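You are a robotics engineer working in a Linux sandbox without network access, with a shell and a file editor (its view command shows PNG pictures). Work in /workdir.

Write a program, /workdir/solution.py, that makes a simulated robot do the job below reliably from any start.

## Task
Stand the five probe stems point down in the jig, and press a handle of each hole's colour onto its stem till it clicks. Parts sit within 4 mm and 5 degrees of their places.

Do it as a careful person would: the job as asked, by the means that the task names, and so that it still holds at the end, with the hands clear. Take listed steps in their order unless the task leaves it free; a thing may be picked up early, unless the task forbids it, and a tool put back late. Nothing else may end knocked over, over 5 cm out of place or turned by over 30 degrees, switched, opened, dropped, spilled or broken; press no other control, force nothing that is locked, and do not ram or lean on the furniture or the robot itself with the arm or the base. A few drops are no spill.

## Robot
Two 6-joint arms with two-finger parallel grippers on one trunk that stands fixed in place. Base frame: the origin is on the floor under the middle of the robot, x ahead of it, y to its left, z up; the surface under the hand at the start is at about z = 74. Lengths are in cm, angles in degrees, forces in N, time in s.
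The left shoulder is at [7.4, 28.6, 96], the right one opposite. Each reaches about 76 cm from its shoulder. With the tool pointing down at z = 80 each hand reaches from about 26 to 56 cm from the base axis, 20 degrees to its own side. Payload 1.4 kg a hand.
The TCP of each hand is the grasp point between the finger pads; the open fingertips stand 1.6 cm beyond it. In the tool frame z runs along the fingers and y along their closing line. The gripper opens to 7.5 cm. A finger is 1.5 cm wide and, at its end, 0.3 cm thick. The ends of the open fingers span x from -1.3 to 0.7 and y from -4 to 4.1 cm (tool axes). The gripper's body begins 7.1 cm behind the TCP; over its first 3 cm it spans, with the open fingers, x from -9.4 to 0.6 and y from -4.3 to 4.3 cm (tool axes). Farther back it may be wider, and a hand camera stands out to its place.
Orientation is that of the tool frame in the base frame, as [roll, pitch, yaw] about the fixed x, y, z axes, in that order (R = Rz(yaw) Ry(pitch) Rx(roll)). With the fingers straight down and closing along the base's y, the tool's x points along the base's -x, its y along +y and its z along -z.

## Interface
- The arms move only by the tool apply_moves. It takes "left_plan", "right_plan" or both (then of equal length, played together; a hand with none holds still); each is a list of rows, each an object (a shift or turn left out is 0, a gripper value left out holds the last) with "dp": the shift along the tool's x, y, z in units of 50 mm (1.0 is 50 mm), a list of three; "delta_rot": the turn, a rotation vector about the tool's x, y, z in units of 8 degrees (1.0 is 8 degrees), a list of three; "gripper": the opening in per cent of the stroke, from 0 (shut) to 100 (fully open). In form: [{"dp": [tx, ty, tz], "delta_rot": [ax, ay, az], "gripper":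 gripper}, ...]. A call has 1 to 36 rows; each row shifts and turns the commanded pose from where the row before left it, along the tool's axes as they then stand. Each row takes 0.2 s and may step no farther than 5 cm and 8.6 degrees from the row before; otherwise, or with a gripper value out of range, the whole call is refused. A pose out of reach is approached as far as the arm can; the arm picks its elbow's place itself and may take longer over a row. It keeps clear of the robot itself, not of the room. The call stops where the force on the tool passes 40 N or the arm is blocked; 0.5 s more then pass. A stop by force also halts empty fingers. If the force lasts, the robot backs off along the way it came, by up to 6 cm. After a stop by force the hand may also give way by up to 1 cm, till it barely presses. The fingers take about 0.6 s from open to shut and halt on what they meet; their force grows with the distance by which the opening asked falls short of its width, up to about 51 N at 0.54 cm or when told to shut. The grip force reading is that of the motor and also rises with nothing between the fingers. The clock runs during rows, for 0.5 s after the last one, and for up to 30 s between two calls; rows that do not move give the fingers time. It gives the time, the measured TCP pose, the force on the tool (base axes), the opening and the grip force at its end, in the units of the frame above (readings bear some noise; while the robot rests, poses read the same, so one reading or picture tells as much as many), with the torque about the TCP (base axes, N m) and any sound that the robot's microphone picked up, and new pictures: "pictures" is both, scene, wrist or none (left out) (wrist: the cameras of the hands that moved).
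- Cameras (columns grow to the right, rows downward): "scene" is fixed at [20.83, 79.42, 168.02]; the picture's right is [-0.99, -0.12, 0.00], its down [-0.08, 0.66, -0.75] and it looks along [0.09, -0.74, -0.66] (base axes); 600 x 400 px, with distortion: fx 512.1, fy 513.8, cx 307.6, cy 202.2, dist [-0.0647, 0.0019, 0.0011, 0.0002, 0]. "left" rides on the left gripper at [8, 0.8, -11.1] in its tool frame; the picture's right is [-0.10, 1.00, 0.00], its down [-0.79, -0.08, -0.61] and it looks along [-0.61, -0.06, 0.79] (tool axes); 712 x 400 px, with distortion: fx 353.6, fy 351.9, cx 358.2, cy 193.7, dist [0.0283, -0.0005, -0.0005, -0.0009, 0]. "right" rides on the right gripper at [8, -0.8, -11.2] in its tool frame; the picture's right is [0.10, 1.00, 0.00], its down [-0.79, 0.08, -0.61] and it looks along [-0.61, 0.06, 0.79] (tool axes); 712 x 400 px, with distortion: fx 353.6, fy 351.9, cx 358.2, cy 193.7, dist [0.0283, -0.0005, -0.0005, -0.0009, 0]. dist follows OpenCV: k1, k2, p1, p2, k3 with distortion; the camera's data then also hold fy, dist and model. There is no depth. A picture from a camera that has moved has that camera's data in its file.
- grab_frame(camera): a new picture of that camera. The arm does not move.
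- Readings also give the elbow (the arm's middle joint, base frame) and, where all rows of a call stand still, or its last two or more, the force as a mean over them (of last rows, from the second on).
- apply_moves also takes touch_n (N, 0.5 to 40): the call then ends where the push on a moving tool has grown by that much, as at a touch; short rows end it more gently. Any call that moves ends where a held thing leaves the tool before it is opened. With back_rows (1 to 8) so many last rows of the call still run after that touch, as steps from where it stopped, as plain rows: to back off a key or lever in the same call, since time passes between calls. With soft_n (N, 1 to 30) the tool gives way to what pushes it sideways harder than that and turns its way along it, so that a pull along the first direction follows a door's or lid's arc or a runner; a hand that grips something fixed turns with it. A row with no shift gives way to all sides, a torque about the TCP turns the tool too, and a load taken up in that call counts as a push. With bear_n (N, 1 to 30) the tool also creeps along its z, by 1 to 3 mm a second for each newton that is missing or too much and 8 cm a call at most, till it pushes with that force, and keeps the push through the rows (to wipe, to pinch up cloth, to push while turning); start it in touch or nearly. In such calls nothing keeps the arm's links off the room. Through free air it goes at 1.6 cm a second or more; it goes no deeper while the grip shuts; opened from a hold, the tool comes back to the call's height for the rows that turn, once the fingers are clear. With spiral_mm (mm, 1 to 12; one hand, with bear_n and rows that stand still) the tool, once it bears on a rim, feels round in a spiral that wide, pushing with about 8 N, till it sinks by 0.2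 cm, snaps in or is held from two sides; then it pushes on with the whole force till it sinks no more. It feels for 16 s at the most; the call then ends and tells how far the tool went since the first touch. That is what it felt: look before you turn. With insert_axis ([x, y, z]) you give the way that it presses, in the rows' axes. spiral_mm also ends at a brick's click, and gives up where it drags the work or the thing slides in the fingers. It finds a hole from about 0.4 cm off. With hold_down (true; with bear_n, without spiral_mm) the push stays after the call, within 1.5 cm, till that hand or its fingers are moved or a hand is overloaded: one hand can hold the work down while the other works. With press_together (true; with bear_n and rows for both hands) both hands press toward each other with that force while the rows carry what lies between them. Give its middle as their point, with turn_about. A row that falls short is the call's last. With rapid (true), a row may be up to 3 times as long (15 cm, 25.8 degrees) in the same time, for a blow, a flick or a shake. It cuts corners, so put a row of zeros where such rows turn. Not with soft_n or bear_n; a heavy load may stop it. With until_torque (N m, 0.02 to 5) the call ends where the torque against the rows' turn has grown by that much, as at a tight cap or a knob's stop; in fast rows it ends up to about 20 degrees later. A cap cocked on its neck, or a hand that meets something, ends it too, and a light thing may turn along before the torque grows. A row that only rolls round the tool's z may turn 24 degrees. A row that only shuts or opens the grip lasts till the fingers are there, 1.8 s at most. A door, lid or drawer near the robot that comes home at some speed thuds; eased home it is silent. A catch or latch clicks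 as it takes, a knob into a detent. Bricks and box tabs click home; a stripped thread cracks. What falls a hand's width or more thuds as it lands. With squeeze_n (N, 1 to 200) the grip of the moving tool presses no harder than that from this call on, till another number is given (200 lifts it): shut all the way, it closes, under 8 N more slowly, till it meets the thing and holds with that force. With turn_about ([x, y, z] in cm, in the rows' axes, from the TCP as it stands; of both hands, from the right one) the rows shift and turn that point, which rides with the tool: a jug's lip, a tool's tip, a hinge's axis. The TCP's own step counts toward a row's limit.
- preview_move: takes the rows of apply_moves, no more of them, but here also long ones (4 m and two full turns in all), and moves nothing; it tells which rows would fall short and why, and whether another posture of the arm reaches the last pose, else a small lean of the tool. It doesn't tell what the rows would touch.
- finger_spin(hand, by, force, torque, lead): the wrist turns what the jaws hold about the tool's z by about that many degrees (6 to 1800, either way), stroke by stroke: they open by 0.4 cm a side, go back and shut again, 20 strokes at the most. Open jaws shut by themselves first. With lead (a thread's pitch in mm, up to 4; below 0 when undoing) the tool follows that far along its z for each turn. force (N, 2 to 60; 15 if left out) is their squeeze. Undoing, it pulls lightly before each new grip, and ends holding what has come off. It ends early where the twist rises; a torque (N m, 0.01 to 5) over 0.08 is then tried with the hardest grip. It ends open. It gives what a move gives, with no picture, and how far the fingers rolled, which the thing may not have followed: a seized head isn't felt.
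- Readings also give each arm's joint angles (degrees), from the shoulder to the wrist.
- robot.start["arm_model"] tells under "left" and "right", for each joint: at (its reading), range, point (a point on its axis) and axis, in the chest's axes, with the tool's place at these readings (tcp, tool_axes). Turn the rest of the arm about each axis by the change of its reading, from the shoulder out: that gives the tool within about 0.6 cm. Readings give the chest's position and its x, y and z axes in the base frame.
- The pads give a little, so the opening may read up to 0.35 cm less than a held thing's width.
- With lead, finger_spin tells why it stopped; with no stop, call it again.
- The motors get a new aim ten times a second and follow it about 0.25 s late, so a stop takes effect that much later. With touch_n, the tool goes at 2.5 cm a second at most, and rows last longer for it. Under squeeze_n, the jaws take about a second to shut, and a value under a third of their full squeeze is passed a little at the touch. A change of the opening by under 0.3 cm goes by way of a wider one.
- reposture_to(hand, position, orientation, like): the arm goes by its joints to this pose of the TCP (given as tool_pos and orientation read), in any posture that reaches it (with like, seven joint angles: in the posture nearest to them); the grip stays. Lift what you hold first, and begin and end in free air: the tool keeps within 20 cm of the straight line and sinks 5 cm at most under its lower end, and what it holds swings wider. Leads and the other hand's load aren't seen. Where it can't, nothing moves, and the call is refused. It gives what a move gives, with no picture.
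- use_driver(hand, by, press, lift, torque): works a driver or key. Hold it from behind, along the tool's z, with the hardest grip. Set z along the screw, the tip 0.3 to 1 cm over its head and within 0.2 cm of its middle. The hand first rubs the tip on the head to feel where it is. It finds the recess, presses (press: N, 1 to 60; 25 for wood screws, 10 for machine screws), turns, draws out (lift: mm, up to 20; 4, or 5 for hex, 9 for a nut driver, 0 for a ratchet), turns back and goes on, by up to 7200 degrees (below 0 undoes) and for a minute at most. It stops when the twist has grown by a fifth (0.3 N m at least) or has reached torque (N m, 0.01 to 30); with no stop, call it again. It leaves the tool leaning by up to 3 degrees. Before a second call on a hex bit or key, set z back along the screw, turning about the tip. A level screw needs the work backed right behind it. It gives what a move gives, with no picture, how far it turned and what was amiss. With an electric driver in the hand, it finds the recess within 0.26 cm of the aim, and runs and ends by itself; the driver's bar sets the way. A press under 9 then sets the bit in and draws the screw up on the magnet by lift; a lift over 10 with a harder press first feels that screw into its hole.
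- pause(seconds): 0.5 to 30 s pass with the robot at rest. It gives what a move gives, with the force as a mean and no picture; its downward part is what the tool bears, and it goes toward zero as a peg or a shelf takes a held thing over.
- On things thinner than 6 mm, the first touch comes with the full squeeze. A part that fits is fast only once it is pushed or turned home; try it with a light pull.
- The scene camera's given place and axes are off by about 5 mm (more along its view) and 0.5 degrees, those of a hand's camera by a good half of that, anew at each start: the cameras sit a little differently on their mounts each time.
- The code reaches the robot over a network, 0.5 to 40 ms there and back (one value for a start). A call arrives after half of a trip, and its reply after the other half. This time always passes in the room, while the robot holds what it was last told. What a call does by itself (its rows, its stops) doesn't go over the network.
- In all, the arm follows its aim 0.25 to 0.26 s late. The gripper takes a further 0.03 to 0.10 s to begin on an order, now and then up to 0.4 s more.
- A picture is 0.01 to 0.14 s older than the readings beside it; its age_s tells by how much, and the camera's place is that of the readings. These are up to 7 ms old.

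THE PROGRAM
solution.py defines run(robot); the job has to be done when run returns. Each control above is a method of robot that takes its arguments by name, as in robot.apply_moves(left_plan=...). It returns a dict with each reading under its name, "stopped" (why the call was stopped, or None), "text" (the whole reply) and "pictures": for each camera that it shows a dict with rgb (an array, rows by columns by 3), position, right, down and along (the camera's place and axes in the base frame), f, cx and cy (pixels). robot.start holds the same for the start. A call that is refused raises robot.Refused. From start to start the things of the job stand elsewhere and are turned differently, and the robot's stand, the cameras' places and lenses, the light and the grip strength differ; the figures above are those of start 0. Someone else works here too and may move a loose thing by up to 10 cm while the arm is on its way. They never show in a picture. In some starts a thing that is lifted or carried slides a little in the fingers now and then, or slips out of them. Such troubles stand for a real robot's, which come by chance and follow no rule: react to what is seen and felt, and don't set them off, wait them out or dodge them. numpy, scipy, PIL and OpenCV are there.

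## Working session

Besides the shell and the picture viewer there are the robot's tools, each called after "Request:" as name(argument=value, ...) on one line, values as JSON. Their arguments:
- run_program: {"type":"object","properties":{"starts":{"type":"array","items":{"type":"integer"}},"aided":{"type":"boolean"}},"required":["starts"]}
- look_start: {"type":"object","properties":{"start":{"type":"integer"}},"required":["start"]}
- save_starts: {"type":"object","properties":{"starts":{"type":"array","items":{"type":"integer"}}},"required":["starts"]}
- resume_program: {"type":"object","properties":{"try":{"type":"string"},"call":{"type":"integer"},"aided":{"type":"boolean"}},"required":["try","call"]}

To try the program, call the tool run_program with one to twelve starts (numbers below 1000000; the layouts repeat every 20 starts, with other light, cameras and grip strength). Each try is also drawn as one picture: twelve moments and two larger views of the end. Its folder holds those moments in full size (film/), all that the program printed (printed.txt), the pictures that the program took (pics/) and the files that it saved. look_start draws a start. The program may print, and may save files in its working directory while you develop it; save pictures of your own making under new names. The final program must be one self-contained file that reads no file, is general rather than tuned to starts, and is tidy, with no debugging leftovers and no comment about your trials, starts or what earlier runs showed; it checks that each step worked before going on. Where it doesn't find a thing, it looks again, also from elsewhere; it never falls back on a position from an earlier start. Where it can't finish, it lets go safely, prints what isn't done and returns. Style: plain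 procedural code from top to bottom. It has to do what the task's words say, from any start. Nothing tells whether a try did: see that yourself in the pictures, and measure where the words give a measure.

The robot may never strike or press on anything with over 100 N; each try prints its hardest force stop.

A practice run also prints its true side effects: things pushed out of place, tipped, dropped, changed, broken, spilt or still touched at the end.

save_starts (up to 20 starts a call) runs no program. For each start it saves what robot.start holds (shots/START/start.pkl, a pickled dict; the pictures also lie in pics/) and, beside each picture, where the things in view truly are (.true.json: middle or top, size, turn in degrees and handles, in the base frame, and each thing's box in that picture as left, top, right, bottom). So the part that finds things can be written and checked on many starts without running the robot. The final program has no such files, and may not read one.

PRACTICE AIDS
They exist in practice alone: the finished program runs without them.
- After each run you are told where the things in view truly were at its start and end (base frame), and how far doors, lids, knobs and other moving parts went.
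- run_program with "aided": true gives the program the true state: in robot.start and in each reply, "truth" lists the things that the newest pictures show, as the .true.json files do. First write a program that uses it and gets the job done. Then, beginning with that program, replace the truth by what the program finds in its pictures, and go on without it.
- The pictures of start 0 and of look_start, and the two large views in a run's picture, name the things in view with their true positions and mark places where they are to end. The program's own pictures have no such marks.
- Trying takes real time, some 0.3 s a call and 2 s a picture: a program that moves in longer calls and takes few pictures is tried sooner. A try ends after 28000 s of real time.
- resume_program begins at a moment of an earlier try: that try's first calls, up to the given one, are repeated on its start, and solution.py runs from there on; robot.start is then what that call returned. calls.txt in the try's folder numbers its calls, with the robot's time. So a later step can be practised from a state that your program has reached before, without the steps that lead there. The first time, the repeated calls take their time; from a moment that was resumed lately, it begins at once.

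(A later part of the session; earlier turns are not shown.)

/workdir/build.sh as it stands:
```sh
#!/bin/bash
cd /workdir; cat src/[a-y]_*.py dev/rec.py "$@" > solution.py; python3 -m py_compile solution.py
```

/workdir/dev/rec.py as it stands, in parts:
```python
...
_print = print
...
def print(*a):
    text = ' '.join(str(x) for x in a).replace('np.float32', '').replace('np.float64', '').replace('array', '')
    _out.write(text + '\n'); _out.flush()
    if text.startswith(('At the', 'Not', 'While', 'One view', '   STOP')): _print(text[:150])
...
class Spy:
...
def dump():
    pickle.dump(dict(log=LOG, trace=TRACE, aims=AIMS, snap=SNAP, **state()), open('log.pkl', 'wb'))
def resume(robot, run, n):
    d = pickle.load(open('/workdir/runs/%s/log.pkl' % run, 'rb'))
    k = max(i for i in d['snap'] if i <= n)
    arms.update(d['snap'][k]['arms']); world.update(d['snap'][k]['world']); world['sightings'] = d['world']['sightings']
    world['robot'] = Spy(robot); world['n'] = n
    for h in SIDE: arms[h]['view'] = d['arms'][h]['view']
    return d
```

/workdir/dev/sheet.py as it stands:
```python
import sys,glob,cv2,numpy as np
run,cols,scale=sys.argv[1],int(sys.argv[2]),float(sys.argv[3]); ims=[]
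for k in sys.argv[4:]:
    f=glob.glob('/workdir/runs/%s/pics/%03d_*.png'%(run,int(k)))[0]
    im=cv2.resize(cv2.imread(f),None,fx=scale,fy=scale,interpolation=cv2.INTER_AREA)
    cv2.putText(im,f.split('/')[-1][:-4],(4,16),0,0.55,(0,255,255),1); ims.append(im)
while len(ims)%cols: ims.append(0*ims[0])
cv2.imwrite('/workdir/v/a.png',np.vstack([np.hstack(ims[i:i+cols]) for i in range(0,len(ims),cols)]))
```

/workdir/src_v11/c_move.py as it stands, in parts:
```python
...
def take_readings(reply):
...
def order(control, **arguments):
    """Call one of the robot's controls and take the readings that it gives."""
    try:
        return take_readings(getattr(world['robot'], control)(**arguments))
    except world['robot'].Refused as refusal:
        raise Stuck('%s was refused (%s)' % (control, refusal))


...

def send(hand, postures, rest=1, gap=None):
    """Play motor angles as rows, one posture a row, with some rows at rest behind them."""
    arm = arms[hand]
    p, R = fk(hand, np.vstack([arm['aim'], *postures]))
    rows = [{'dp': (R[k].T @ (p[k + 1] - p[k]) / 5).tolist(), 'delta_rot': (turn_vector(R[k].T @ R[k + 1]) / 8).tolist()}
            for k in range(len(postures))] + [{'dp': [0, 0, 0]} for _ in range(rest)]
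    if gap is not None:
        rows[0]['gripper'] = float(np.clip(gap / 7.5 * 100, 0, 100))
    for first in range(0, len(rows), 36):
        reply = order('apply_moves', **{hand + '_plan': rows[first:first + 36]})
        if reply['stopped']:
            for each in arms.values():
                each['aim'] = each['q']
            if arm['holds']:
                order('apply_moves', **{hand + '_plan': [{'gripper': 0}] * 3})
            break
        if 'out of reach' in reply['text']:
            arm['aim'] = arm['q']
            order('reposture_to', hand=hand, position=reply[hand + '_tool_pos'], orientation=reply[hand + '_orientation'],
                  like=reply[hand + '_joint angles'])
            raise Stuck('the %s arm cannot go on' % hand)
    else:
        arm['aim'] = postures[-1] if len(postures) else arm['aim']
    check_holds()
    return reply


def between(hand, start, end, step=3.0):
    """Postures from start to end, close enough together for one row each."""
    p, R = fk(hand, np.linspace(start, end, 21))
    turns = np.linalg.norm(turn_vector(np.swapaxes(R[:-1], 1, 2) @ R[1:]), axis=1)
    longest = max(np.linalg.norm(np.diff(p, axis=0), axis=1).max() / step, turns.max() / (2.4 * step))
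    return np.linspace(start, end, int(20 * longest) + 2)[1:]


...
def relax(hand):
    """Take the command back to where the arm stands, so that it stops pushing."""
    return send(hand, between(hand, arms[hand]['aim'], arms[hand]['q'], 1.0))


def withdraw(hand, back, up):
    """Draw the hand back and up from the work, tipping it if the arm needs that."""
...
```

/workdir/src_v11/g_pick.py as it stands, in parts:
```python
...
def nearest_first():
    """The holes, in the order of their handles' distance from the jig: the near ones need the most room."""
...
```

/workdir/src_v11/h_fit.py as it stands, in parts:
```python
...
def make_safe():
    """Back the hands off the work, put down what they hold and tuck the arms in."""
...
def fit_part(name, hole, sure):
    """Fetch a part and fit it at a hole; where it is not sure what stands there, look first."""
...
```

```bash
cd /workdir && cat dev/x_resync.py; cat > solution.py <<'EOF'
def run(robot):
    print('\n'.join(l for l in robot.start['text'].split('\n') if not l.startswith(('left', 'chest'))))
    for k in range(2):
        r = robot.apply_moves(right_plan=[{'dp': [0, 0, 0]}] * 3)
        print(r['stopped'], r['right_joint angles'], r['right_tool_pos'])
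EOF
```

```text
def run(robot):
    robot = Spy(robot)
    world.update(robot=robot, holes=[], sightings=[], seen=[], likely={}, failed=[], snapped=False)
    for hand in SIDE:
        arms[hand] = {'cal': CAL_USUAL.copy(), 'play': np.zeros(6), 'holds': None}
    take_readings(robot.start)
    for hand in ('left', 'right'):
        arms[hand]['aim'] = arms[hand]['q']
        travel(hand, np.r_[arms[hand]['q'][0], TUCKED[1:]], checked=False)
        travel(hand, TUCKED, checked=False)
    def go(hand, goal):
        r = send(hand, between(hand, arms[hand]['aim'], goal), 3)
        _print(hand, 'aim-q', arms[hand]['aim'] - arms[hand]['q'], [l for l in r['text'].split('\n') if 'short' in l], [k for k in r if 'reach' in k or 'short' in k], r['t'])
        return r
    A = np.array([51.09, 40, 55.38, 61.86, 131.2, 60.82]); B = np.array([75.48, 20.15, 106.26, 5, 138.12, -65.])
    for mode in ('q', 'reposture'):
        go('left', A)
        r = go('left', B)
        arms['left']['aim'] = arms['left']['q']
        if mode == 'reposture':
            r = take_readings(robot.reposture_to(hand='left', position=r['left_tool_pos'], orientation=r['left_orientation'], like=r['left_joint angles']))
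            _print(r['text'][:700], arms['left']['aim'] - arms['left']['q'])
        go('left', A); go('left', TUCKED); go('left', A); go('left', TUCKED)
    for T in ([-10, -17, 115, 82, 90, 0], [-10, -24, 112, 88 - 5, 90, 0]):
        go('right', np.array(T, float))
        go('left', A)
        r = go('left', B)
        _print(arms['left']['q'])
        if 'short' in r['text']:
            arms['left']['aim'] = arms['left']['q']
            r = take_readings(robot.reposture_to(hand='left', position=r['left_tool_pos'], orientation=r['left_orientation'], like=r['left_joint angles']))
```

Request:
resume_program(try="045_start290114", call=564)

```text
start 290114: the program ran to its end; ended at 942 s after 2 calls; force stops 0; side effects: none; picture: runs/047_start290114/film.png
truly, at the start (base frame, cm): probe stem middle [27.3, -20.6, 76.6], turned 119.0 degrees; probe stem middle [30.6, -19.0, 76.6], turned 119.0 degrees; probe stem middle [33.8, -17.4, 76.6], turned 119.0 degrees; probe stem middle [36.7, -15.3, 76.6], turned 119.0 degrees; probe stem middle [40.0, -13.7, 76.6], turned 119.0 degrees; red handle middle [35.4, 10.1, 75.7], turned 85.0 degrees; yellow handle middle [28.2, 9.9, 75.7], turned 85.0 degrees; green handle middle [39.0, 10.1, 75.7], turned 85.0 degrees; blue handle middle [24.6, 9.8, 75.7], turned 85.0 degrees; black handle middle [31.8, 10.0, 75.7], turned 85.0 degrees; stem rest middle [33.7, -17.2, 75.4], turned -61.0 degrees; handle board middle [31.8, 10.0, 74.5], turned -89.0 degrees; red hose plug middle [25.2, 24.9, 74.7], turned 90.0 degrees; blue hose plug middle [33.8, 24.9, 74.7], turned 90.0 degrees; yellow hose plug middle [29.5, 28.9, 74.7], turned 90.0 degrees; green hose plug middle [38.1, 28.9,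 74.7], turned 90.0 degrees
truly, at the end (base frame, cm): probe stem middle [48.1, -0.1, 84.9], turned -169.0 degrees; probe stem middle [47.9, -9.5, 84.9], turned -159.0 degrees; probe stem middle [48.1, 4.8, 84.9], turned -165.0 degrees; probe stem middle [48.0, 9.4, 84.9], turned -162.0 degrees; probe stem middle [47.9, -4.8, 84.9], turned -166.0 degrees; red handle middle [48.0, 9.3, 95.7], turned 160.0 degrees; yellow handle middle [48.3, 4.9, 95.7], turned -137.0 degrees; green handle middle [48.2, -0.2, 95.7], turned -141.0 degrees; blue handle middle [34.4, 12.0, 75.7], turned 0.0 degrees; black handle middle [47.8, -9.3, 95.7], turned 165.0 degrees; handle board middle [32.5, 9.4, 74.5], turned -90.0 degrees; blue hose plug middle [33.8, 24.9, 74.7], turned 90.0 degrees; stem rest middle [33.3, -17.5, 75.4], turned -61.0 degrees; red hose plug middle [25.2, 24.9, 74.7], turned 90.0 degrees; yellow hose plug middle [29.5, 28.9, 74.7], turned 90.0 degrees; green hose plug middle [38.1, 28.9, 74.7], turned 90.0 degrees
t: 940.2
right_tool_pos: [37.97, 5.55, 86.11]
right_orientation: [-153.2, 24.6, -105.7]
right_ft_force: [-0.8, -2.2, 0.7]
right_ft_torque: [-0.02, -0.06, -0.11]
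right_finger_gap: 0.0
right_grasp_force: 35.3
right_joint angles: [55.8, 32.4, 0.0, 96.0, 20.2, 108.0, -17.7]
right_elbow: [15.09, -16.69, 118.29]
right joints allow a turn about the tool's z of: [140.0, -100.0]
stopped in row 10 (right hand): the held thing left the tool; the commanded pose is now the measured one
None [56.0, 32.5, 0.0, 95.8, 22.9, 107.0, -18.0] [37.11, 5.11, 85.7]
None [56.0, 32.5, 0.0, 95.8, 22.9, 107.0, -18.0] [37.11, 5.11, 85.69]
```

Request:
resume_program(try="045_start290114", call=568)

```text
start 290114: the program ran to its end; ended at 948 s after 2 calls; force stops 0; side effects: none; picture: runs/048_start290114/film.png
truly, at the start (base frame, cm): probe stem middle [27.3, -20.6, 76.6], turned 119.0 degrees; probe stem middle [30.6, -19.0, 76.6], turned 119.0 degrees; probe stem middle [33.8, -17.4, 76.6], turned 119.0 degrees; probe stem middle [36.7, -15.3, 76.6], turned 119.0 degrees; probe stem middle [40.0, -13.7, 76.6], turned 119.0 degrees; red handle middle [35.4, 10.1, 75.7], turned 85.0 degrees; yellow handle middle [28.2, 9.9, 75.7], turned 85.0 degrees; green handle middle [39.0, 10.1, 75.7], turned 85.0 degrees; blue handle middle [24.6, 9.8, 75.7], turned 85.0 degrees; black handle middle [31.8, 10.0, 75.7], turned 85.0 degrees; stem rest middle [33.7, -17.2, 75.4], turned -61.0 degrees; handle board middle [31.8, 10.0, 74.5], turned -89.0 degrees; red hose plug middle [25.2, 24.9, 74.7], turned 90.0 degrees; blue hose plug middle [33.8, 24.9, 74.7], turned 90.0 degrees; yellow hose plug middle [29.5, 28.9, 74.7], turned 90.0 degrees; green hose plug middle [38.1, 28.9, 74.7], turned 90.0 degrees
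truly, at the end (base frame, cm): probe stem middle [48.1, -0.1, 84.9], turned -169.0 degrees; probe stem middle [47.9, -9.5, 84.9], turned -159.0 degrees; probe stem middle [48.1, 4.8, 84.9], turned -165.0 degrees; probe stem middle [48.0, 9.4, 84.9], turned -162.0 degrees; probe stem middle [47.9, -4.8, 84.9], turned -166.0 degrees; red handle middle [48.0, 9.3, 95.7], turned 160.0 degrees; yellow handle middle [48.3, 4.9, 95.7], turned -137.0 degrees; green handle middle [48.2, -0.2, 95.7], turned -141.0 degrees; blue handle middle [34.4, 12.0, 75.7], turned 0.0 degrees; black handle middle [47.8, -9.3, 95.7], turned 165.0 degrees; handle board middle [32.5, 9.4, 74.5], turned -90.0 degrees; stem rest middle [33.3, -17.5, 75.4], turned -61.0 degrees; red hose plug middle [25.2, 24.9, 74.7], turned 90.0 degrees; yellow hose plug middle [29.5, 28.9, 74.7], turned 90.0 degrees; blue hose plug middle [33.8, 24.9, 74.7], turned 90.0 degrees; green hose plug middle [38.1, 28.9, 74.7], turned 90.0 degrees
t: 945.9
right_tool_pos: [33.23, 2.65, 89.15]
right_orientation: [-158.5, 14.7, -103.7]
right_ft_force: [1.1, -0.2, -3.2]
right_ft_torque: [0.06, -0.04, 0.09]
right_finger_gap: 2.59
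right_grasp_force: 0.1
right_joint angles: [58.1, 26.5, 0.0, 94.4, 38.4, 105.9, -18.2]
right_elbow: [13.29, -18.29, 119.59]
right joints allow a turn about the tool's z of: [140.0, -100.0]
None [58.2, 26.5, 0.0, 94.4, 38.5, 105.9, -18.2] [33.21, 2.63, 89.16]
None [58.2, 26.5, 0.0, 94.3, 38.5, 105.9, -18.2] [33.21, 2.65, 89.18]
```

```bash
cd /workdir && cp final_v5.py solution.py && md5sum solution.py final_v5.py && diff -r src src_v11 && echo "src = v11"; grep -n "def begin" -A32 src/e_cal.py; grep -h "STOP" runs/0[234]*/log.txt | cut -c1-150 | sed 's/STOP [0-9]*//; s/row [0-9]*/row N/' | sort | uniq -c
```

```text
b376cc03daf77464dc8e061adc38e89e  solution.py
b376cc03daf77464dc8e061adc38e89e  final_v5.py
src = v11
134:def begin(robot):
135-    """Tuck the arms in, find the jig and calibrate both arms on it."""
136-    world.update(robot=robot, holes=[], sightings=[], seen=[], likely={}, cradles={}, failed=[], dropped=None, snapped=False)
137-    for hand in SIDE:
138-        arms[hand] = {'cal': CAL_USUAL.copy(), 'play': np.zeros(6), 'holds': None}
139-    take_readings(robot.start)
140-    for hand in ('left', 'right'):
141-        arms[hand]['aim'] = arms[hand]['q']
142-        travel(hand, np.r_[arms[hand]['q'][0], TUCKED[1:]], checked=False)
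143-        travel(hand, TUCKED, checked=False)
144-    first = find_jig()
145-    for hand in (first, OTHER[first]):
146-        survey_jig(hand)
147-        travel(hand, TUCKED)
148-
      1     stopped in row N (left hand): the force on the tool passed its limit at 40 N (the readings are from after the stop); the commanded pose is
      2     stopped in row N (left hand): the held thing left the tool; the commanded pose is now the measured one
      1     stopped in row N (right hand): the force on the tool passed its limit at 48 N (the readings are from after the stop); the commanded pose i
      1     stopped in row N (right hand): the force on the tool passed its limit at 50 N (the readings are from after the stop); the commanded pose i
      1     stopped in row N (right hand): the force on the tool passed its limit at 57 N (the readings are from after the stop); the commanded pose i
      1     stopped in row N (right hand): the held thing left the tool; the commanded pose is now the measured one
```

```bash
cd /workdir && cat > dev/x_stop.py <<'EOF'

MODE = 'settle'
def run(robot):
    robot = Spy(robot)
    world.update(robot=robot, holes=[], sightings=[], seen=[], likely={}, failed=[], snapped=False)
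    for hand in SIDE:
        arms[hand] = {'cal': CAL_USUAL.copy(), 'play': np.zeros(6), 'holds': None}
    take_readings(robot.start)
    r = order('apply_moves', right_plan=[{'gripper': 0}] * 3)
    for hand in SIDE:
        arms[hand]['aim'] = arms[hand]['q']
    if MODE == 'reposture':
        r = order('reposture_to', hand='right', position=r['right_tool_pos'], orientation=r['right_orientation'], like=r['right_joint angles'])
        _print('after reposture', r['t'], r['stopped'], arms['right']['aim'] - arms['right']['q'], r['right_finger_gap'])
    relax('right'); withdraw('right', 5, 1)
    for hand, goal in (('right', TUCKED), ('left', TUCKED + [10, 10, -10, 0, 0, 0]), ('left', TUCKED)):
        send(hand, between(hand, arms[hand]['aim'], goal), 3)
        _print(MODE, hand, 'aim-q', arms[hand]['aim'] - arms[hand]['q'])
EOF
./build.sh dev/x_stop.py
```

```text
(no output)
```

Request:
resume_program(try="045_start290114", call=564)

```text
start 290114: the program ran to its end; ended at 952 s after 6 calls; force stops 0; side effects: none; picture: runs/049_start290114/film.png
truly, at the start (base frame, cm): probe stem middle [27.3, -20.6, 76.6], turned 119.0 degrees; probe stem middle [30.6, -19.0, 76.6], turned 119.0 degrees; probe stem middle [33.8, -17.4, 76.6], turned 119.0 degrees; probe stem middle [36.7, -15.3, 76.6], turned 119.0 degrees; probe stem middle [40.0, -13.7, 76.6], turned 119.0 degrees; red handle middle [35.4, 10.1, 75.7], turned 85.0 degrees; yellow handle middle [28.2, 9.9, 75.7], turned 85.0 degrees; green handle middle [39.0, 10.1, 75.7], turned 85.0 degrees; blue handle middle [24.6, 9.8, 75.7], turned 85.0 degrees; black handle middle [31.8, 10.0, 75.7], turned 85.0 degrees; stem rest middle [33.7, -17.2, 75.4], turned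 -61.0 degrees; handle board middle [31.8, 10.0, 74.5], turned -89.0 degrees; red hose plug middle [25.2, 24.9, 74.7], turned 90.0 degrees; blue hose plug middle [33.8, 24.9, 74.7], turned 90.0 degrees; yellow hose plug middle [29.5, 28.9, 74.7], turned 90.0 degrees; green hose plug middle [38.1, 28.9, 74.7], turned 90.0 degrees
truly, at the end (base frame, cm): probe stem middle [48.1, -0.1, 84.9], turned -169.0 degrees; probe stem middle [47.9, -9.5, 84.9], turned -159.0 degrees; probe stem middle [48.1, 4.8, 84.9], turned -165.0 degrees; probe stem middle [48.0, 9.4, 84.9], turned -162.0 degrees; probe stem middle [47.9, -4.8, 84.9], turned -166.0 degrees; red handle middle [48.0, 9.3, 95.7], turned 160.0 degrees; yellow handle middle [48.3, 4.9, 95.7], turned -137.0 degrees; green handle middle [48.2, -0.2, 95.7], turned -141.0 degrees; blue handle middle [34.4, 12.0, 75.7], turned 0.0 degrees; black handle middle [47.8, -9.3, 95.7], turned 165.0 degrees; red hose plug middle [25.2, 24.9, 74.7], turned 90.0 degrees; yellow hose plug middle [29.5, 28.9, 74.7], turned 90.0 degrees; blue hose plug middle [33.8, 24.9, 74.7], turned 90.0 degrees; green hose plug middle [38.1, 28.9, 74.7], turned 90.0 degrees; stem rest middle [33.3, -17.5, 75.4], turned -61.0 degrees; handle board middle [32.5, 9.4, 74.5], turned -90.0 degrees
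settle right aim-q [-2.03 -2.75  3.16 -0.72 -2.   -0.13]
settle left aim-q [ 0.17  0.55 -1.07  0.53  0.5  -0.93]
settle left aim-q [-0.53 -0.27  0.8  -0.12  0.4  -0.33]
```

```bash
cd /workdir && sed -i "s/^MODE = 'settle'/MODE = 'reposture'/" dev/x_stop.py && ./build.sh dev/x_stop.py
```

```text
(no output)
```

Request:
resume_program(try="045_start290114", call=564)

```text
start 290114: the program ran to its end; ended at 953 s after 7 calls; force stops 0; side effects: none; picture: runs/050_start290114/film.png
truly, at the start (base frame, cm): probe stem middle [27.3, -20.6, 76.6], turned 119.0 degrees; probe stem middle [30.6, -19.0, 76.6], turned 119.0 degrees; probe stem middle [33.8, -17.4, 76.6], turned 119.0 degrees; probe stem middle [36.7, -15.3, 76.6], turned 119.0 degrees; probe stem middle [40.0, -13.7, 76.6], turned 119.0 degrees; red handle middle [35.4, 10.1, 75.7], turned 85.0 degrees; yellow handle middle [28.2, 9.9, 75.7], turned 85.0 degrees; green handle middle [39.0, 10.1, 75.7], turned 85.0 degrees; blue handle middle [24.6, 9.8, 75.7], turned 85.0 degrees; black handle middle [31.8, 10.0, 75.7], turned 85.0 degrees; stem rest middle [33.7, -17.2, 75.4], turned -61.0 degrees; handle board middle [31.8, 10.0, 74.5], turned -89.0 degrees; red hose plug middle [25.2, 24.9, 74.7], turned 90.0 degrees; blue hose plug middle [33.8, 24.9, 74.7], turned 90.0 degrees; yellow hose plug middle [29.5, 28.9, 74.7], turned 90.0 degrees; green hose plug middle [38.1, 28.9, 74.7], turned 90.0 degrees
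truly, at the end (base frame, cm): probe stem middle [48.1, -0.1, 84.9], turned -169.0 degrees; probe stem middle [47.9, -9.5, 84.9], turned -159.0 degrees; probe stem middle [48.1, 4.8, 84.9], turned -165.0 degrees; probe stem middle [48.0, 9.4, 84.9], turned -162.0 degrees; probe stem middle [47.9, -4.8, 84.9], turned -166.0 degrees; red handle middle [48.0, 9.3, 95.7], turned 160.0 degrees; yellow handle middle [48.3, 4.9, 95.7], turned -137.0 degrees; green handle middle [48.2, -0.2, 95.7], turned -141.0 degrees; blue handle middle [34.4, 12.0, 75.7], turned 0.0 degrees; black handle middle [47.8, -9.3, 95.7], turned 165.0 degrees; red hose plug middle [25.2, 24.9, 74.7], turned 90.0 degrees; yellow hose plug middle [29.5, 28.9, 74.7], turned 90.0 degrees; blue hose plug middle [33.8, 24.9, 74.7], turned 90.0 degrees; green hose plug middle [38.1, 28.9, 74.7], turned 90.0 degrees; stem rest middle [33.3, -17.5, 75.4], turned -61.0 degrees; handle board middle [32.5, 9.4, 74.5], turned -90.0 degrees
after reposture 942.0 None [ 0.07  0.02 -0.01 -0.02 -0.01 -0.02] 0.0
reposture right aim-q [-0.33 -0.88  1.04  0.25 -0.6   0.57]
reposture left aim-q [ 0.18  0.53 -1.03  0.51  0.5  -0.72]
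reposture left aim-q [-0.59 -0.23  0.78 -0.05  0.4  -0.29]
```

```bash
cd /workdir && cp final_v5.py solution.py
```

```text
(no output)
```

```bash
cd /workdir && python3 - <<'EOF'
def sub(f,a,b):
    s=open(f).read(); assert s.count(a)==1,(f,a); open(f,'w').write(s.replace(a,b))
sub('src/c_move.py',"""def send(hand, postures, rest=1, gap=None):
""","""def aim_here(hand, reply):
    \"\"\"Make the pose of these readings the arm's command, which is not known after a move that was broken off.\"\"\"
    arms[hand]['aim'] = arms[hand]['q']
    order('reposture_to', hand=hand, position=reply[hand + '_tool_pos'], orientation=reply[hand + '_orientation'],
          like=reply[hand + '_joint angles'])


def send(hand, postures, rest=1, gap=None):
""")
sub('src/c_move.py',"""            for each in arms.values():
                each['aim'] = each['q']
            if arm['holds']:
                order('apply_moves', **{hand + '_plan': [{'gripper': 0}] * 3})
            break
        if 'out of reach' in reply['text']:
            arm['aim'] = arm['q']
            order('reposture_to', hand=hand, position=reply[hand + '_tool_pos'], orientation=reply[hand + '_orientation'],
                  like=reply[hand + '_joint angles'])
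""","""            arms[OTHER[hand]]['aim'] = arms[OTHER[hand]]['q']
            settle = [{'gripper': 0} if arm['holds'] else {'dp': [0, 0, 0]}] * 3
            aim_here(hand, order('apply_moves', **{hand + '_plan': settle}))
            break
        if 'out of reach' in reply['text']:
            aim_here(hand, reply)
""")
EOF
sed -n 33,68p src/c_move.py
cat > dev/x_touch.py <<'EOF'


class Touchy:
    """Makes two pushing moves end as stops, in contact."""
    def __init__(self, robot):
        self.robot = robot; self.start = robot.start; self.Refused = robot.Refused; self.fake = False
    def __getattr__(self, name):
        def call(**kw):
            reply = getattr(self.robot, name)(**kw)
            if name == 'reposture_to': _print('reposture', reply['t'], reply['stopped'], np.array(reply[kw['hand'] + '_tool_pos']) - kw['position'], reply[kw['hand'] + '_ft_force'], reply[kw['hand'] + '_finger_gap'])
            if self.fake and name == 'apply_moves':
                self.fake = False; reply = dict(reply, stopped='made-up stop')
            return reply
        return call
_lead_for = lead_for; COUNT = [0]
def lead_for(hand, force, point):
    COUNT[0] += 1
    if COUNT[0] == 2: T[0].fake = True
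    return _lead_for(hand, force, point)
T = []
def run(robot):
    try:
        T.append(Touchy(robot))
        resume(T[0], '043_start57', 264)
        take_readings(robot.start)
        for hole in nearest_first()[:2]:
            COUNT[0] = 0
            fit_part(hole['colour'], hole, True)
        make_safe()
        _print([(h['colour'], h['filled'], h['clicked']) for h in world['holes']], [a['aim'] - a['q'] for a in arms.values()])
    finally:
        dump()
EOF
./build.sh dev/x_touch.py
```

```text
def aim_here(hand, reply):
    """Make the pose of these readings the arm's command, which is not known after a move that was broken off."""
    arms[hand]['aim'] = arms[hand]['q']
    order('reposture_to', hand=hand, position=reply[hand + '_tool_pos'], orientation=reply[hand + '_orientation'],
          like=reply[hand + '_joint angles'])


def send(hand, postures, rest=1, gap=None):
    """Play motor angles as rows, one posture a row, with some rows at rest behind them."""
    arm = arms[hand]
    p, R = fk(hand, np.vstack([arm['aim'], *postures]))
    rows = [{'dp': (R[k].T @ (p[k + 1] - p[k]) / 5).tolist(), 'delta_rot': (turn_vector(R[k].T @ R[k + 1]) / 8).tolist()}
            for k in range(len(postures))] + [{'dp': [0, 0, 0]} for _ in range(rest)]
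    if gap is not None:
        rows[0]['gripper'] = float(np.clip(gap / 7.5 * 100, 0, 100))
    for first in range(0, len(rows), 36):
        reply = order('apply_moves', **{hand + '_plan': rows[first:first + 36]})
        if reply['stopped']:
            arms[OTHER[hand]]['aim'] = arms[OTHER[hand]]['q']
            settle = [{'gripper': 0} if arm['holds'] else {'dp': [0, 0, 0]}] * 3
            aim_here(hand, order('apply_moves', **{hand + '_plan': settle}))
            break
        if 'out of reach' in reply['text']:
            aim_here(hand, reply)
            raise Stuck('the %s arm cannot go on' % hand)
    else:
        arm['aim'] = postures[-1] if len(postures) else arm['aim']
    check_holds()
    return reply


def between(hand, start, end, step=3.0):
    """Postures from start to end, close enough together for one row each."""
    p, R = fk(hand, np.linspace(start, end, 21))
    turns = np.linalg.norm(turn_vector(np.swapaxes(R[:-1], 1, 2) @ R[1:]), axis=1)
    longest = max(np.linalg.norm(np.diff(p, axis=0), axis=1).max() / step, turns.max() / (2.4 * step))
```

Request:
resume_program(try="043_start57", call=264)

```text
start 57: the program ran to its end; ended at 597 s after 96 calls; force stops 0; side effects: none; picture: runs/051_start57/film.png
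truly, at the start (base frame, cm): probe stem middle [33.3, -33.1, 76.6], turned 112.0 degrees; probe stem middle [36.7, -31.9, 76.6], turned 112.0 degrees; probe stem middle [40.1, -30.8, 76.6], turned 112.0 degrees; probe stem middle [43.3, -29.1, 76.6], turned 112.0 degrees; probe stem middle [46.7, -27.9, 76.6], turned 112.0 degrees; red handle middle [42.2, -1.7, 75.7], turned 80.0 degrees; yellow handle middle [35.0, -1.2, 75.7], turned 80.0 degrees; green handle middle [45.8, -1.9, 75.7], turned 80.0 degrees; blue handle middle [31.4, -1.0, 75.7], turned 80.0 degrees; black handle middle [38.6, -1.5, 75.7], turned 80.0 degrees; stem rest middle [40.0, -30.6, 75.4], turned -68.0 degrees; red hose plug middle [30.2, 10.0, 74.7], turned 90.0 degrees; handle board middle [38.6, -1.5, 74.5], turned -94.0 degrees; blue hose plug middle [38.8, 10.0, 74.7], turned 90.0 degrees; yellow hose plug middle [34.5, 14.0, 74.7], turned 90.0 degrees; green hose plug middle [43.1, 14.0, 74.7], turned 90.0 degrees
truly, at the end (base frame, cm): probe stem middle [52.9, -19.7, 84.9], turned -166.0 degrees; probe stem middle [53.0, -24.7, 84.9], turned -156.0 degrees; probe stem middle [52.9, -5.5, 84.9], turned -168.0 degrees; probe stem middle [53.1, -15.1, 84.9], turned -168.0 degrees; probe stem middle [53.0, -10.2, 84.9], turned -164.0 degrees; red handle middle [52.7, -5.6, 95.7], turned -152.0 degrees; yellow handle middle [34.8, -1.4, 75.7], turned 81.0 degrees; green handle middle [53.2, -15.3, 95.7], turned -165.0 degrees; blue handle middle [31.2, -1.2, 75.7], turned 82.0 degrees; black handle middle [38.4, -1.6, 75.7], turned 82.0 degrees; stem rest middle [39.9, -30.6, 75.4], turned -67.0 degrees; yellow hose plug middle [34.5, 14.0, 74.7], turned 90.0 degrees; red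 hose plug middle [30.2, 10.0, 74.7], turned 90.0 degrees; blue hose plug middle [38.8, 10.0, 74.7], turned 90.0 degrees; green hose plug middle [43.1, 14.0, 74.7], turned 90.0 degrees; handle board middle [38.4, -1.5, 74.5], turned -93.0 degrees
   STOP 304 made-up stop
reposture 520.8 None [0.   0.01 0.1 ] [-0.4, 0.9, -0.3] 1.6
   STOP 350 made-up stop
reposture 583.3 None [ 0.02 -0.02  0.15] [1.9, 0.5, 0.5] 1.6
[('black', True, False), ('blue', True, False), ('green', True, True), ('yellow', True, False), ('red', True, True)] [array([ 0.46, -0.18, -0.95,  0.54, -0.51,  0.76]), array([-0.17, -1.03,  0.55,  0.89,  1.3 , -0.07])]
```

```bash
cd /workdir && cp final_v5.py solution.py && grep -E "^==|PUSHED|At the|AGAIN|STOP|Not|While|push [0-9]|SOUND" $(ls -d runs/051*)/log.txt | cut -c1-170
```

```text
== green green n 268 t 462.1
      push 297 deep -0.67 force 0.0 off [-0.45 -0.11] tilt [0.77 0.37] lead [-0.3   0.92 -1.47 -0.75 -0.79 -0.12] F [-5.  -1.3  2.1]
      push 298 deep 0.02 force 0.0 off [-0.03 -0.03] tilt [0.39 0.25] lead [-0.21  1.11 -1.35 -1.49 -0.53  0.46] F [-5.  -0.3  2.6]
      push 299 deep 0.91 force 0.0 off [ 0.04 -0.06] tilt [0.28 0.22] lead [-0.05  0.68  0.58 -1.47  0.57  0.55] F [0.3 1.4 3. ]
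      push 300 deep 1.53 force 0.0 off [-0.12 -0.11] tilt [0.2  0.07] lead [ 0.14  1.09  0.31 -1.75  0.51  0.55] F [ 0.9 -1.1  2.9]
      push 301 deep 2.16 force 0.0 off [-0.05 -0.06] tilt [-0.06 -0.12] lead [ 0.11  1.02  0.12 -1.4   0.23  0.45] F [ 1.2 -0.7  4.7]
      push 302 deep 2.18 force 0.0 off [0.14 0.04] tilt [-1.21 -0.47] lead [ 0.15  1.09  0.12 -0.18 -0.35  0.37] F [-0.8 -0.5  5.3]
      push 303 deep 2.18 force 1.0 off [0.14 0.09] tilt [-1.21 -0.47] lead [ 0.17  0.1   0.23  3.94 -0.35  0.26] F [-0.2 -1.4  1.8]
   STOP 304 made-up stop
   SOUND 304 heard: snap
      push 306 deep 2.32 force 2.2 off [-0.09  0.08] tilt [ 0.09 -0.1 ] lead [-0.08 -0.05 -0.04  0.39 -0.18  0.06] F [-0.4  0.9 -0.3]
   PUSHED green nudge [0. 0. 0.] deep 2.32 True
== red red n 312 t 525.1
      push 341 deep -1.18 force 0.0 off [0.02 0.04] tilt [ 0.02 -0.18] lead [-0.05  1.12  0.73 -1.79 -0.37 -0.47] F [-0.8  0.2  3.3]
      push 342 deep -0.66 force 0.0 off [0.03 0.05] tilt [-0.07 -0.23] lead [ 0.1   1.1   0.79 -1.69 -0.17 -0.65] F [-0.4 -0.1  3.6]
      push 343 deep 0.00 force 0.0 off [-0.07 -0.01] tilt [ 0.09 -0.14] lead [ 0.06  1.14  0.59 -1.57 -0.16 -0.79] F [0.7 1.3 3.8]
      push 344 deep 0.55 force 0.0 off [ 0.03 -0.02] tilt [-0.09  0.37] lead [-0.02  1.22  0.71 -1.81 -0.19 -0.41] F [ 0.9 -0.1  3.5]
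      push 345 deep 1.24 force 0.0 off [-0.01 -0.04] tilt [-0.18  0.32] lead [-0.    1.05  0.58 -1.45 -0.11  0.69] F [ 1.1 -0.3  3.6]
      push 346 deep 1.82 force 0.0 off [0. 0.] tilt [ 0.06 -0.05] lead [-0.01  1.11  0.63 -1.6  -0.17  0.58] F [ 0.6 -0.5  4.6]
      push 347 deep 2.08 force 0.0 off [0.07 0.09] tilt [-0.47 -0.36] lead [-0.11  1.27  0.74 -1.28 -0.3   0.5 ] F [0.4 0.  4. ]
      push 348 deep 2.24 force 0.0 off [0.08 0.11] tilt [-1.08 -0.72] lead [-0.07  1.13  0.57  0.31 -0.27  0.43] F [0.3 0.  4.2]
      push 349 deep 2.29 force 1.0 off [0.08 0.14] tilt [-1.  -0.7] lead [-0.08  0.42  0.56  4.17 -0.27  0.3 ] F [ 0.9 -0.7  1.6]
   STOP 350 made-up stop
   SOUND 350 heard: snap
      push 352 deep 2.43 force 2.2 off [ 0.05 -0.09] tilt [-0.55  0.14] lead [-0.02  0.05 -0.01  0.27 -0.12  0.16] F [1.9 0.5 0.5]
   PUSHED red nudge [0. 0. 0.] deep 2.43 True
```

```bash
cd /workdir && python3 dev/sheet.py 045_start290114 3 0.66 646 649 654 660 665 669 675 679 685 689 696 700 712 716 720; sed -n 606,660p runs/045_start290114/calls.txt | awk '{printf "%s:%s%s ", $1,$2,substr($4,1,1)}'
```

```text
606:1020.6g 607:1026.1a 608:1029.9a 609:1031.4a 610:1031.4g 611:1033.0a 612:1034.7a 613:1036.6a 614:1036.6g 615:1038.9a 616:1042.5a 617:1044.0a 618:1047.7a 619:1049.2a 620:1049.2g 621:1050.8a 622:1052.3a 623:1053.8a 624:1053.8g 625:1056.1a 626:1059.4a 627:1060.9a 628:1065.8a 629:1067.3a 630:1067.3g 631:1068.9a 632:1070.4a 633:1071.9a 634:1071.9g 635:1074.2a 636:1078.7a 637:1080.4a 638:1084.2a 639:1085.7a 640:1085.7g 641:1087.3a 642:1088.8a 643:1090.3a 644:1090.3g 645:1092.4a 646:1095.7a 647:1101.5a 648:1103.0a 649:1104.3a 650:1105.5a 651:1106.4a 652:1108.5a 653:1110.8a 654:1114.4a 655:1119.4a 656:1119.4g 657:1123.3a 658:1124.8a 659:1131.3a 660:1131.3g 
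```

View /workdir/v/a.png

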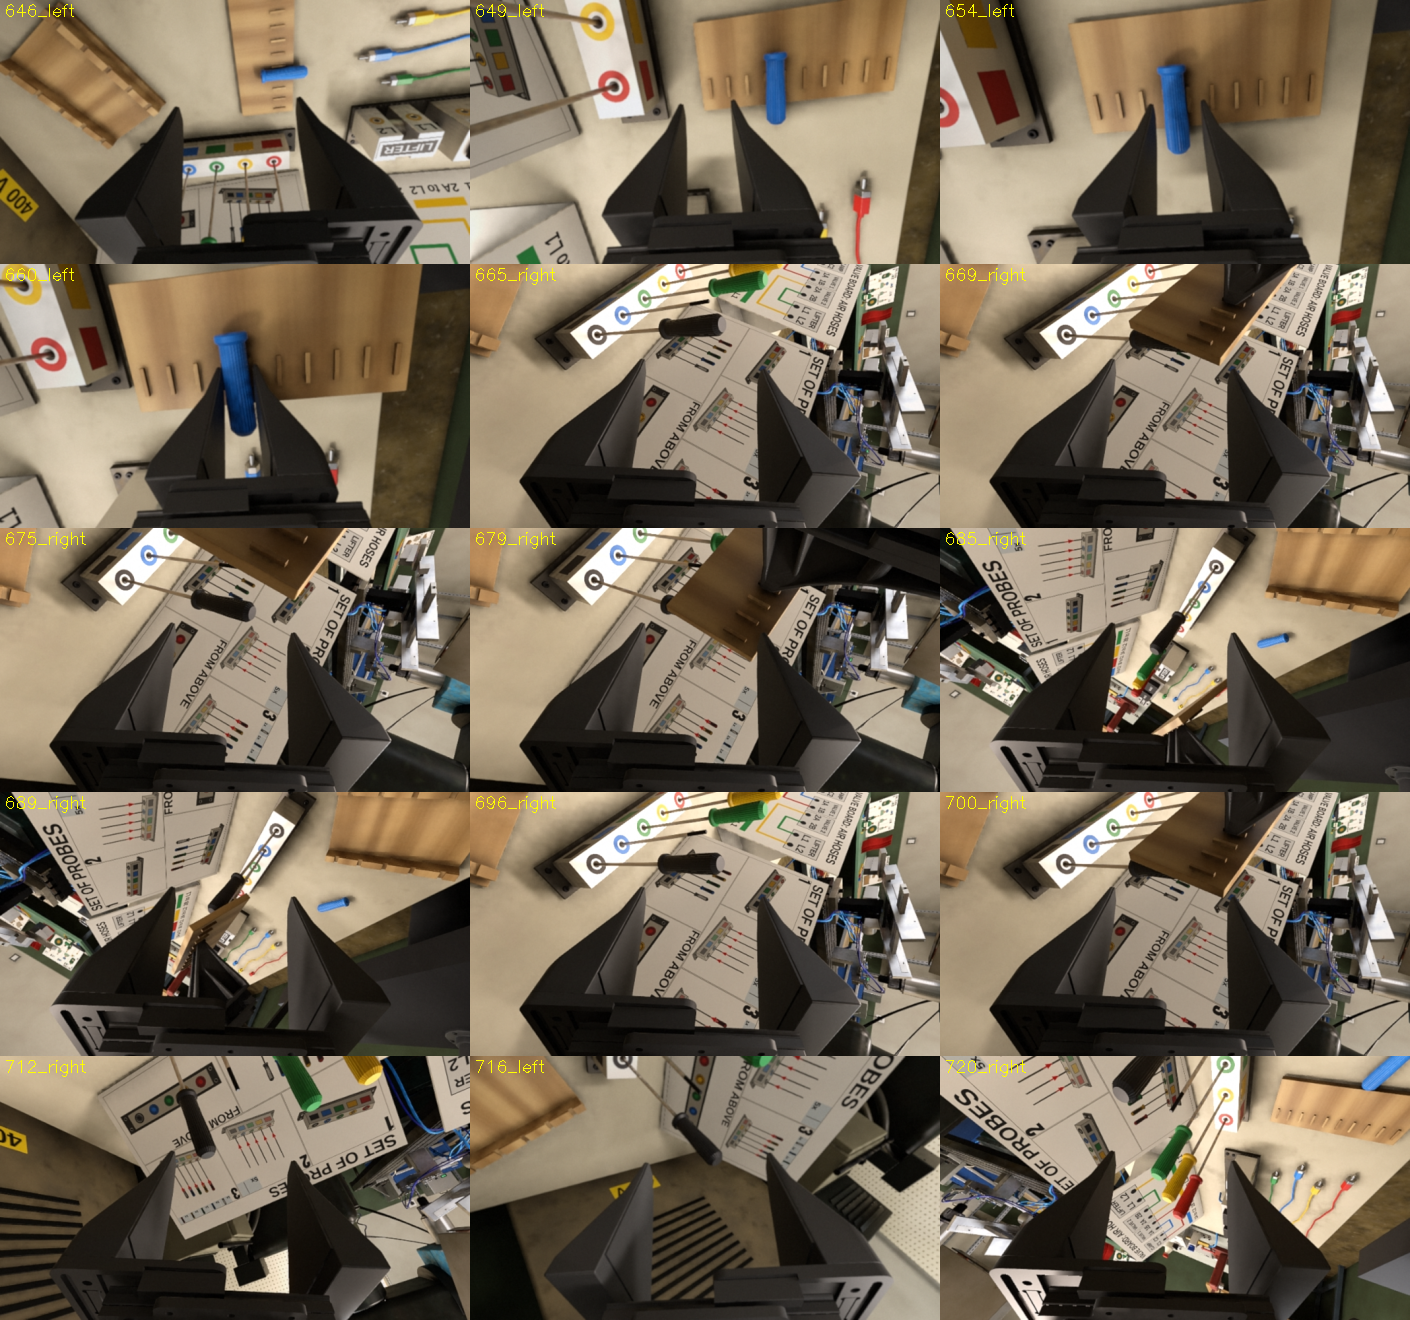

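```bash
cd /workdir && python3 - <<'EOF'
import cv2,numpy as np,glob
ims=[]
for k in (610,616,651,654,660,575):
    f=glob.glob('runs/045_start290114/pics/%03d_*.png'%k)[0]
    im=cv2.resize(cv2.imread(f)[60:300,240:470],None,fx=2,fy=2,interpolation=cv2.INTER_CUBIC); cv2.putText(im,str(k),(4,16),0,0.6,(0,255,255),1); ims.append(im)
cv2.imwrite('v/a.png',np.vstack([np.hstack(ims[:3]),np.hstack(ims[3:])]))
EOF
sed -n 598,607p runs/045_start290114/calls.txt
for f in runs/0{24,25,27,32,33,35,39,42,43}*/log.txt; do awk -v f=$f '/^==/{n=$2} /^   shut/{if(n!="stem") print $2}' $f; done | sort -n | uniq -c | tr '\n' ';'
cat > solution.py <<'EOF'
def run(robot):
    print('\n'.join(l for l in robot.start['text'].split('\n') if l.startswith('left')))
    robot.grab_frame(camera='left'); robot.grab_frame(camera='scene')
EOF
```

```text
598 1012.3 s apply_moves
599 1013.4 s apply_moves
600 1013.4 s grab_frame
601 1014.7 s apply_moves
602 1015.9 s apply_moves
603 1016.8 s apply_moves
604 1018.1 s apply_moves
605 1020.6 s apply_moves
606 1020.6 s grab_frame
607 1026.1 s apply_moves
      1 0.0;      1 1.5;      1 1.53;      2 1.55;      8 1.56;      9 1.57;     10 1.58;     16 1.59;     23 1.6;     35 1.61;     67 1.62;     49 1.63;     17 1.64;      7 1.65;      2 1.66;      1 2.97;      1 2.98;
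```

View /workdir/v/a.png

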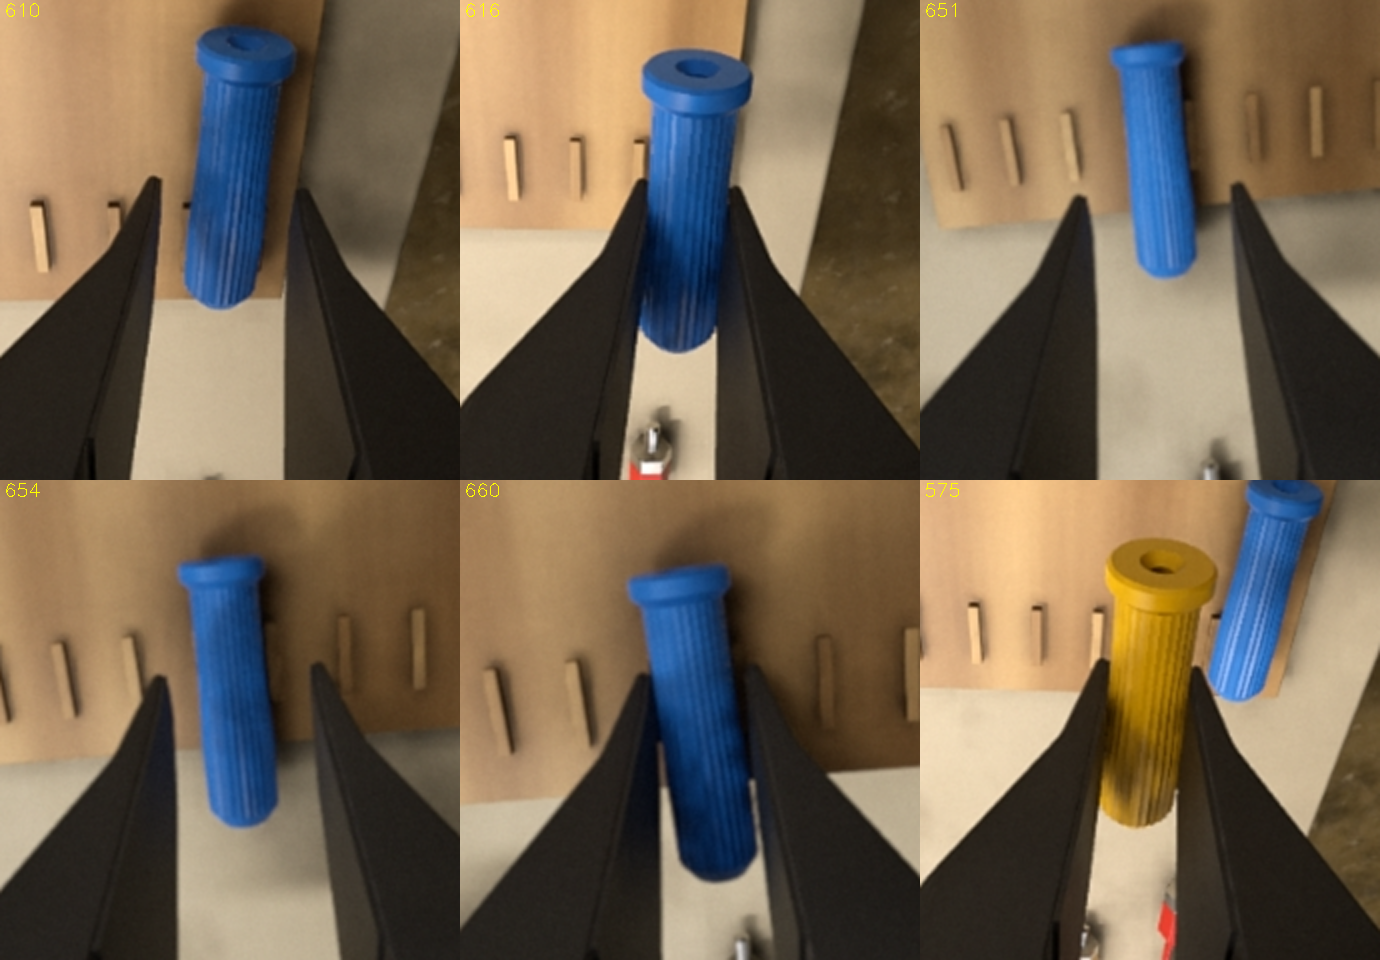

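Request:
resume_program(try="045_start290114", call=604)

```text
start 290114: the program ran to its end; ended at 1018 s after 2 calls; force stops 0; side effects: pg board is still touched; picture: runs/052_start290114/film.png
truly, at the start (base frame, cm): probe stem middle [27.3, -20.6, 76.6], turned 119.0 degrees; probe stem middle [30.6, -19.0, 76.6], turned 119.0 degrees; probe stem middle [33.8, -17.4, 76.6], turned 119.0 degrees; probe stem middle [36.7, -15.3, 76.6], turned 119.0 degrees; probe stem middle [40.0, -13.7, 76.6], turned 119.0 degrees; red handle middle [35.4, 10.1, 75.7], turned 85.0 degrees; yellow handle middle [28.2, 9.9, 75.7], turned 85.0 degrees; green handle middle [39.0, 10.1, 75.7], turned 85.0 degrees; blue handle middle [24.6, 9.8, 75.7], turned 85.0 degrees; black handle middle [31.8, 10.0, 75.7], turned 85.0 degrees; stem rest middle [33.7, -17.2, 75.4], turned -61.0 degrees; handle board middle [31.8, 10.0, 74.5], turned -89.0 degrees; red hose plug middle [25.2, 24.9, 74.7], turned 90.0 degrees; blue hose plug middle [33.8, 24.9, 74.7], turned 90.0 degrees; yellow hose plug middle [29.5, 28.9, 74.7], turned 90.0 degrees; green hose plug middle [38.1, 28.9, 74.7], turned 90.0 degrees
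truly, at the end (base frame, cm): probe stem middle [48.1, -0.1, 84.9], turned -169.0 degrees; probe stem middle [47.9, -9.5, 84.9], turned -159.0 degrees; probe stem middle [48.1, 4.8, 84.9], turned -165.0 degrees; probe stem middle [48.0, 9.4, 84.9], turned -162.0 degrees; probe stem middle [47.9, -4.8, 84.9], turned -166.0 degrees; red handle middle [48.0, 9.3, 95.7], turned 160.0 degrees; yellow handle middle [48.3, 4.9, 95.7], turned -137.0 degrees; green handle middle [48.2, -0.2, 95.7], turned -141.0 degrees; blue handle middle [34.3, 11.9, 75.7], turned 2.0 degrees; black handle middle [47.8, -9.3, 95.7], turned 165.0 degrees; handle board middle [32.5, 9.3, 74.5], turned -90.0 degrees; red hose plug middle [25.2, 24.9, 74.7], turned 90.0 degrees; yellow hose plug middle [29.5, 28.9, 74.7], turned 90.0 degrees; stem rest middle [33.3, -17.5, 75.4], turned -61.0 degrees; leaflet middle [67.1, -5.1, 87.3], turned -85.0 degrees
left_tool_pos: [34.23, 11.4, 76.93]
left_orientation: [-177.5, -21.6, -90.8]
left_ft_force: [-1.3, -0.9, 5.8]
left_mean force: [-1.23, 0.15, 5.49]
left_ft_torque: [0.17, 0.18, 0.05]
left_finger_gap: 2.0
left_grasp_force: 50.0
left_joint angles: [16.9, 27.7, 0.0, 133.7, 9.8, 70.1, 108.1]
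left_elbow: [19.61, 25.9, 119.39]
left joints allow a turn about the tool's z of: [240.0, 0.0]
```

```bash
cd /workdir && cp final_v5.py solution.py
```

```text
(no output)
```

```bash
cd /workdir && for f in runs/0{24,25,27,32,33,35,39,42,43}*/log.txt; do awk -v f=$f '/^==/{n=$2} /^   shut/{if(n=="stem") print $2}' $f; done | sort -n | uniq -c | tr '\n' ';'; echo; grep -n "world\['failed'\]\|failed=" src/*.py; grep -n "def unit" -A4 src/b_kin.py; grep -n "def mix" -A4 src/b_kin.py;  grep -n "def frame" -A6 src/b_kin.py
```

```text
      3 0.25;     15 0.26;     42 0.27;     55 0.28;     69 0.29;     45 0.3;      7 0.31;      1 0.32;
src/e_cal.py:136:    world.update(robot=robot, holes=[], sightings=[], seen=[], likely={}, cradles={}, failed=[], dropped=None, snapped=False)
src/g_pick.py:56:            blame = sum(sum(a == b for a, b in zip(key, failed)) ** 2 for failed in world['failed'])
src/g_pick.py:231:    world['failed'].append(key)
src/h_fit.py:226:    world['failed'] = []
4:def unit(v):
5-    v = np.asarray(v, float)
6-    return v / np.linalg.norm(v, axis=-1, keepdims=True)
7-
8-
14:def mix(a, b, degrees):
15-    """Direction a turned towards the perpendicular direction b."""
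16-    t = np.radians(degrees)[..., None]
17-    return np.cos(t) * a + np.sin(t) * b
18-
28:def frame(z, x):
29-    z, x = np.broadcast_arrays(unit(z), x)
30-    x = unit(x - z * np.sum(x * z, -1, keepdims=True))
31-    return np.stack([x, np.cross(z, x), z], -1)
32-
33-
34-def chain(hand, q):
```

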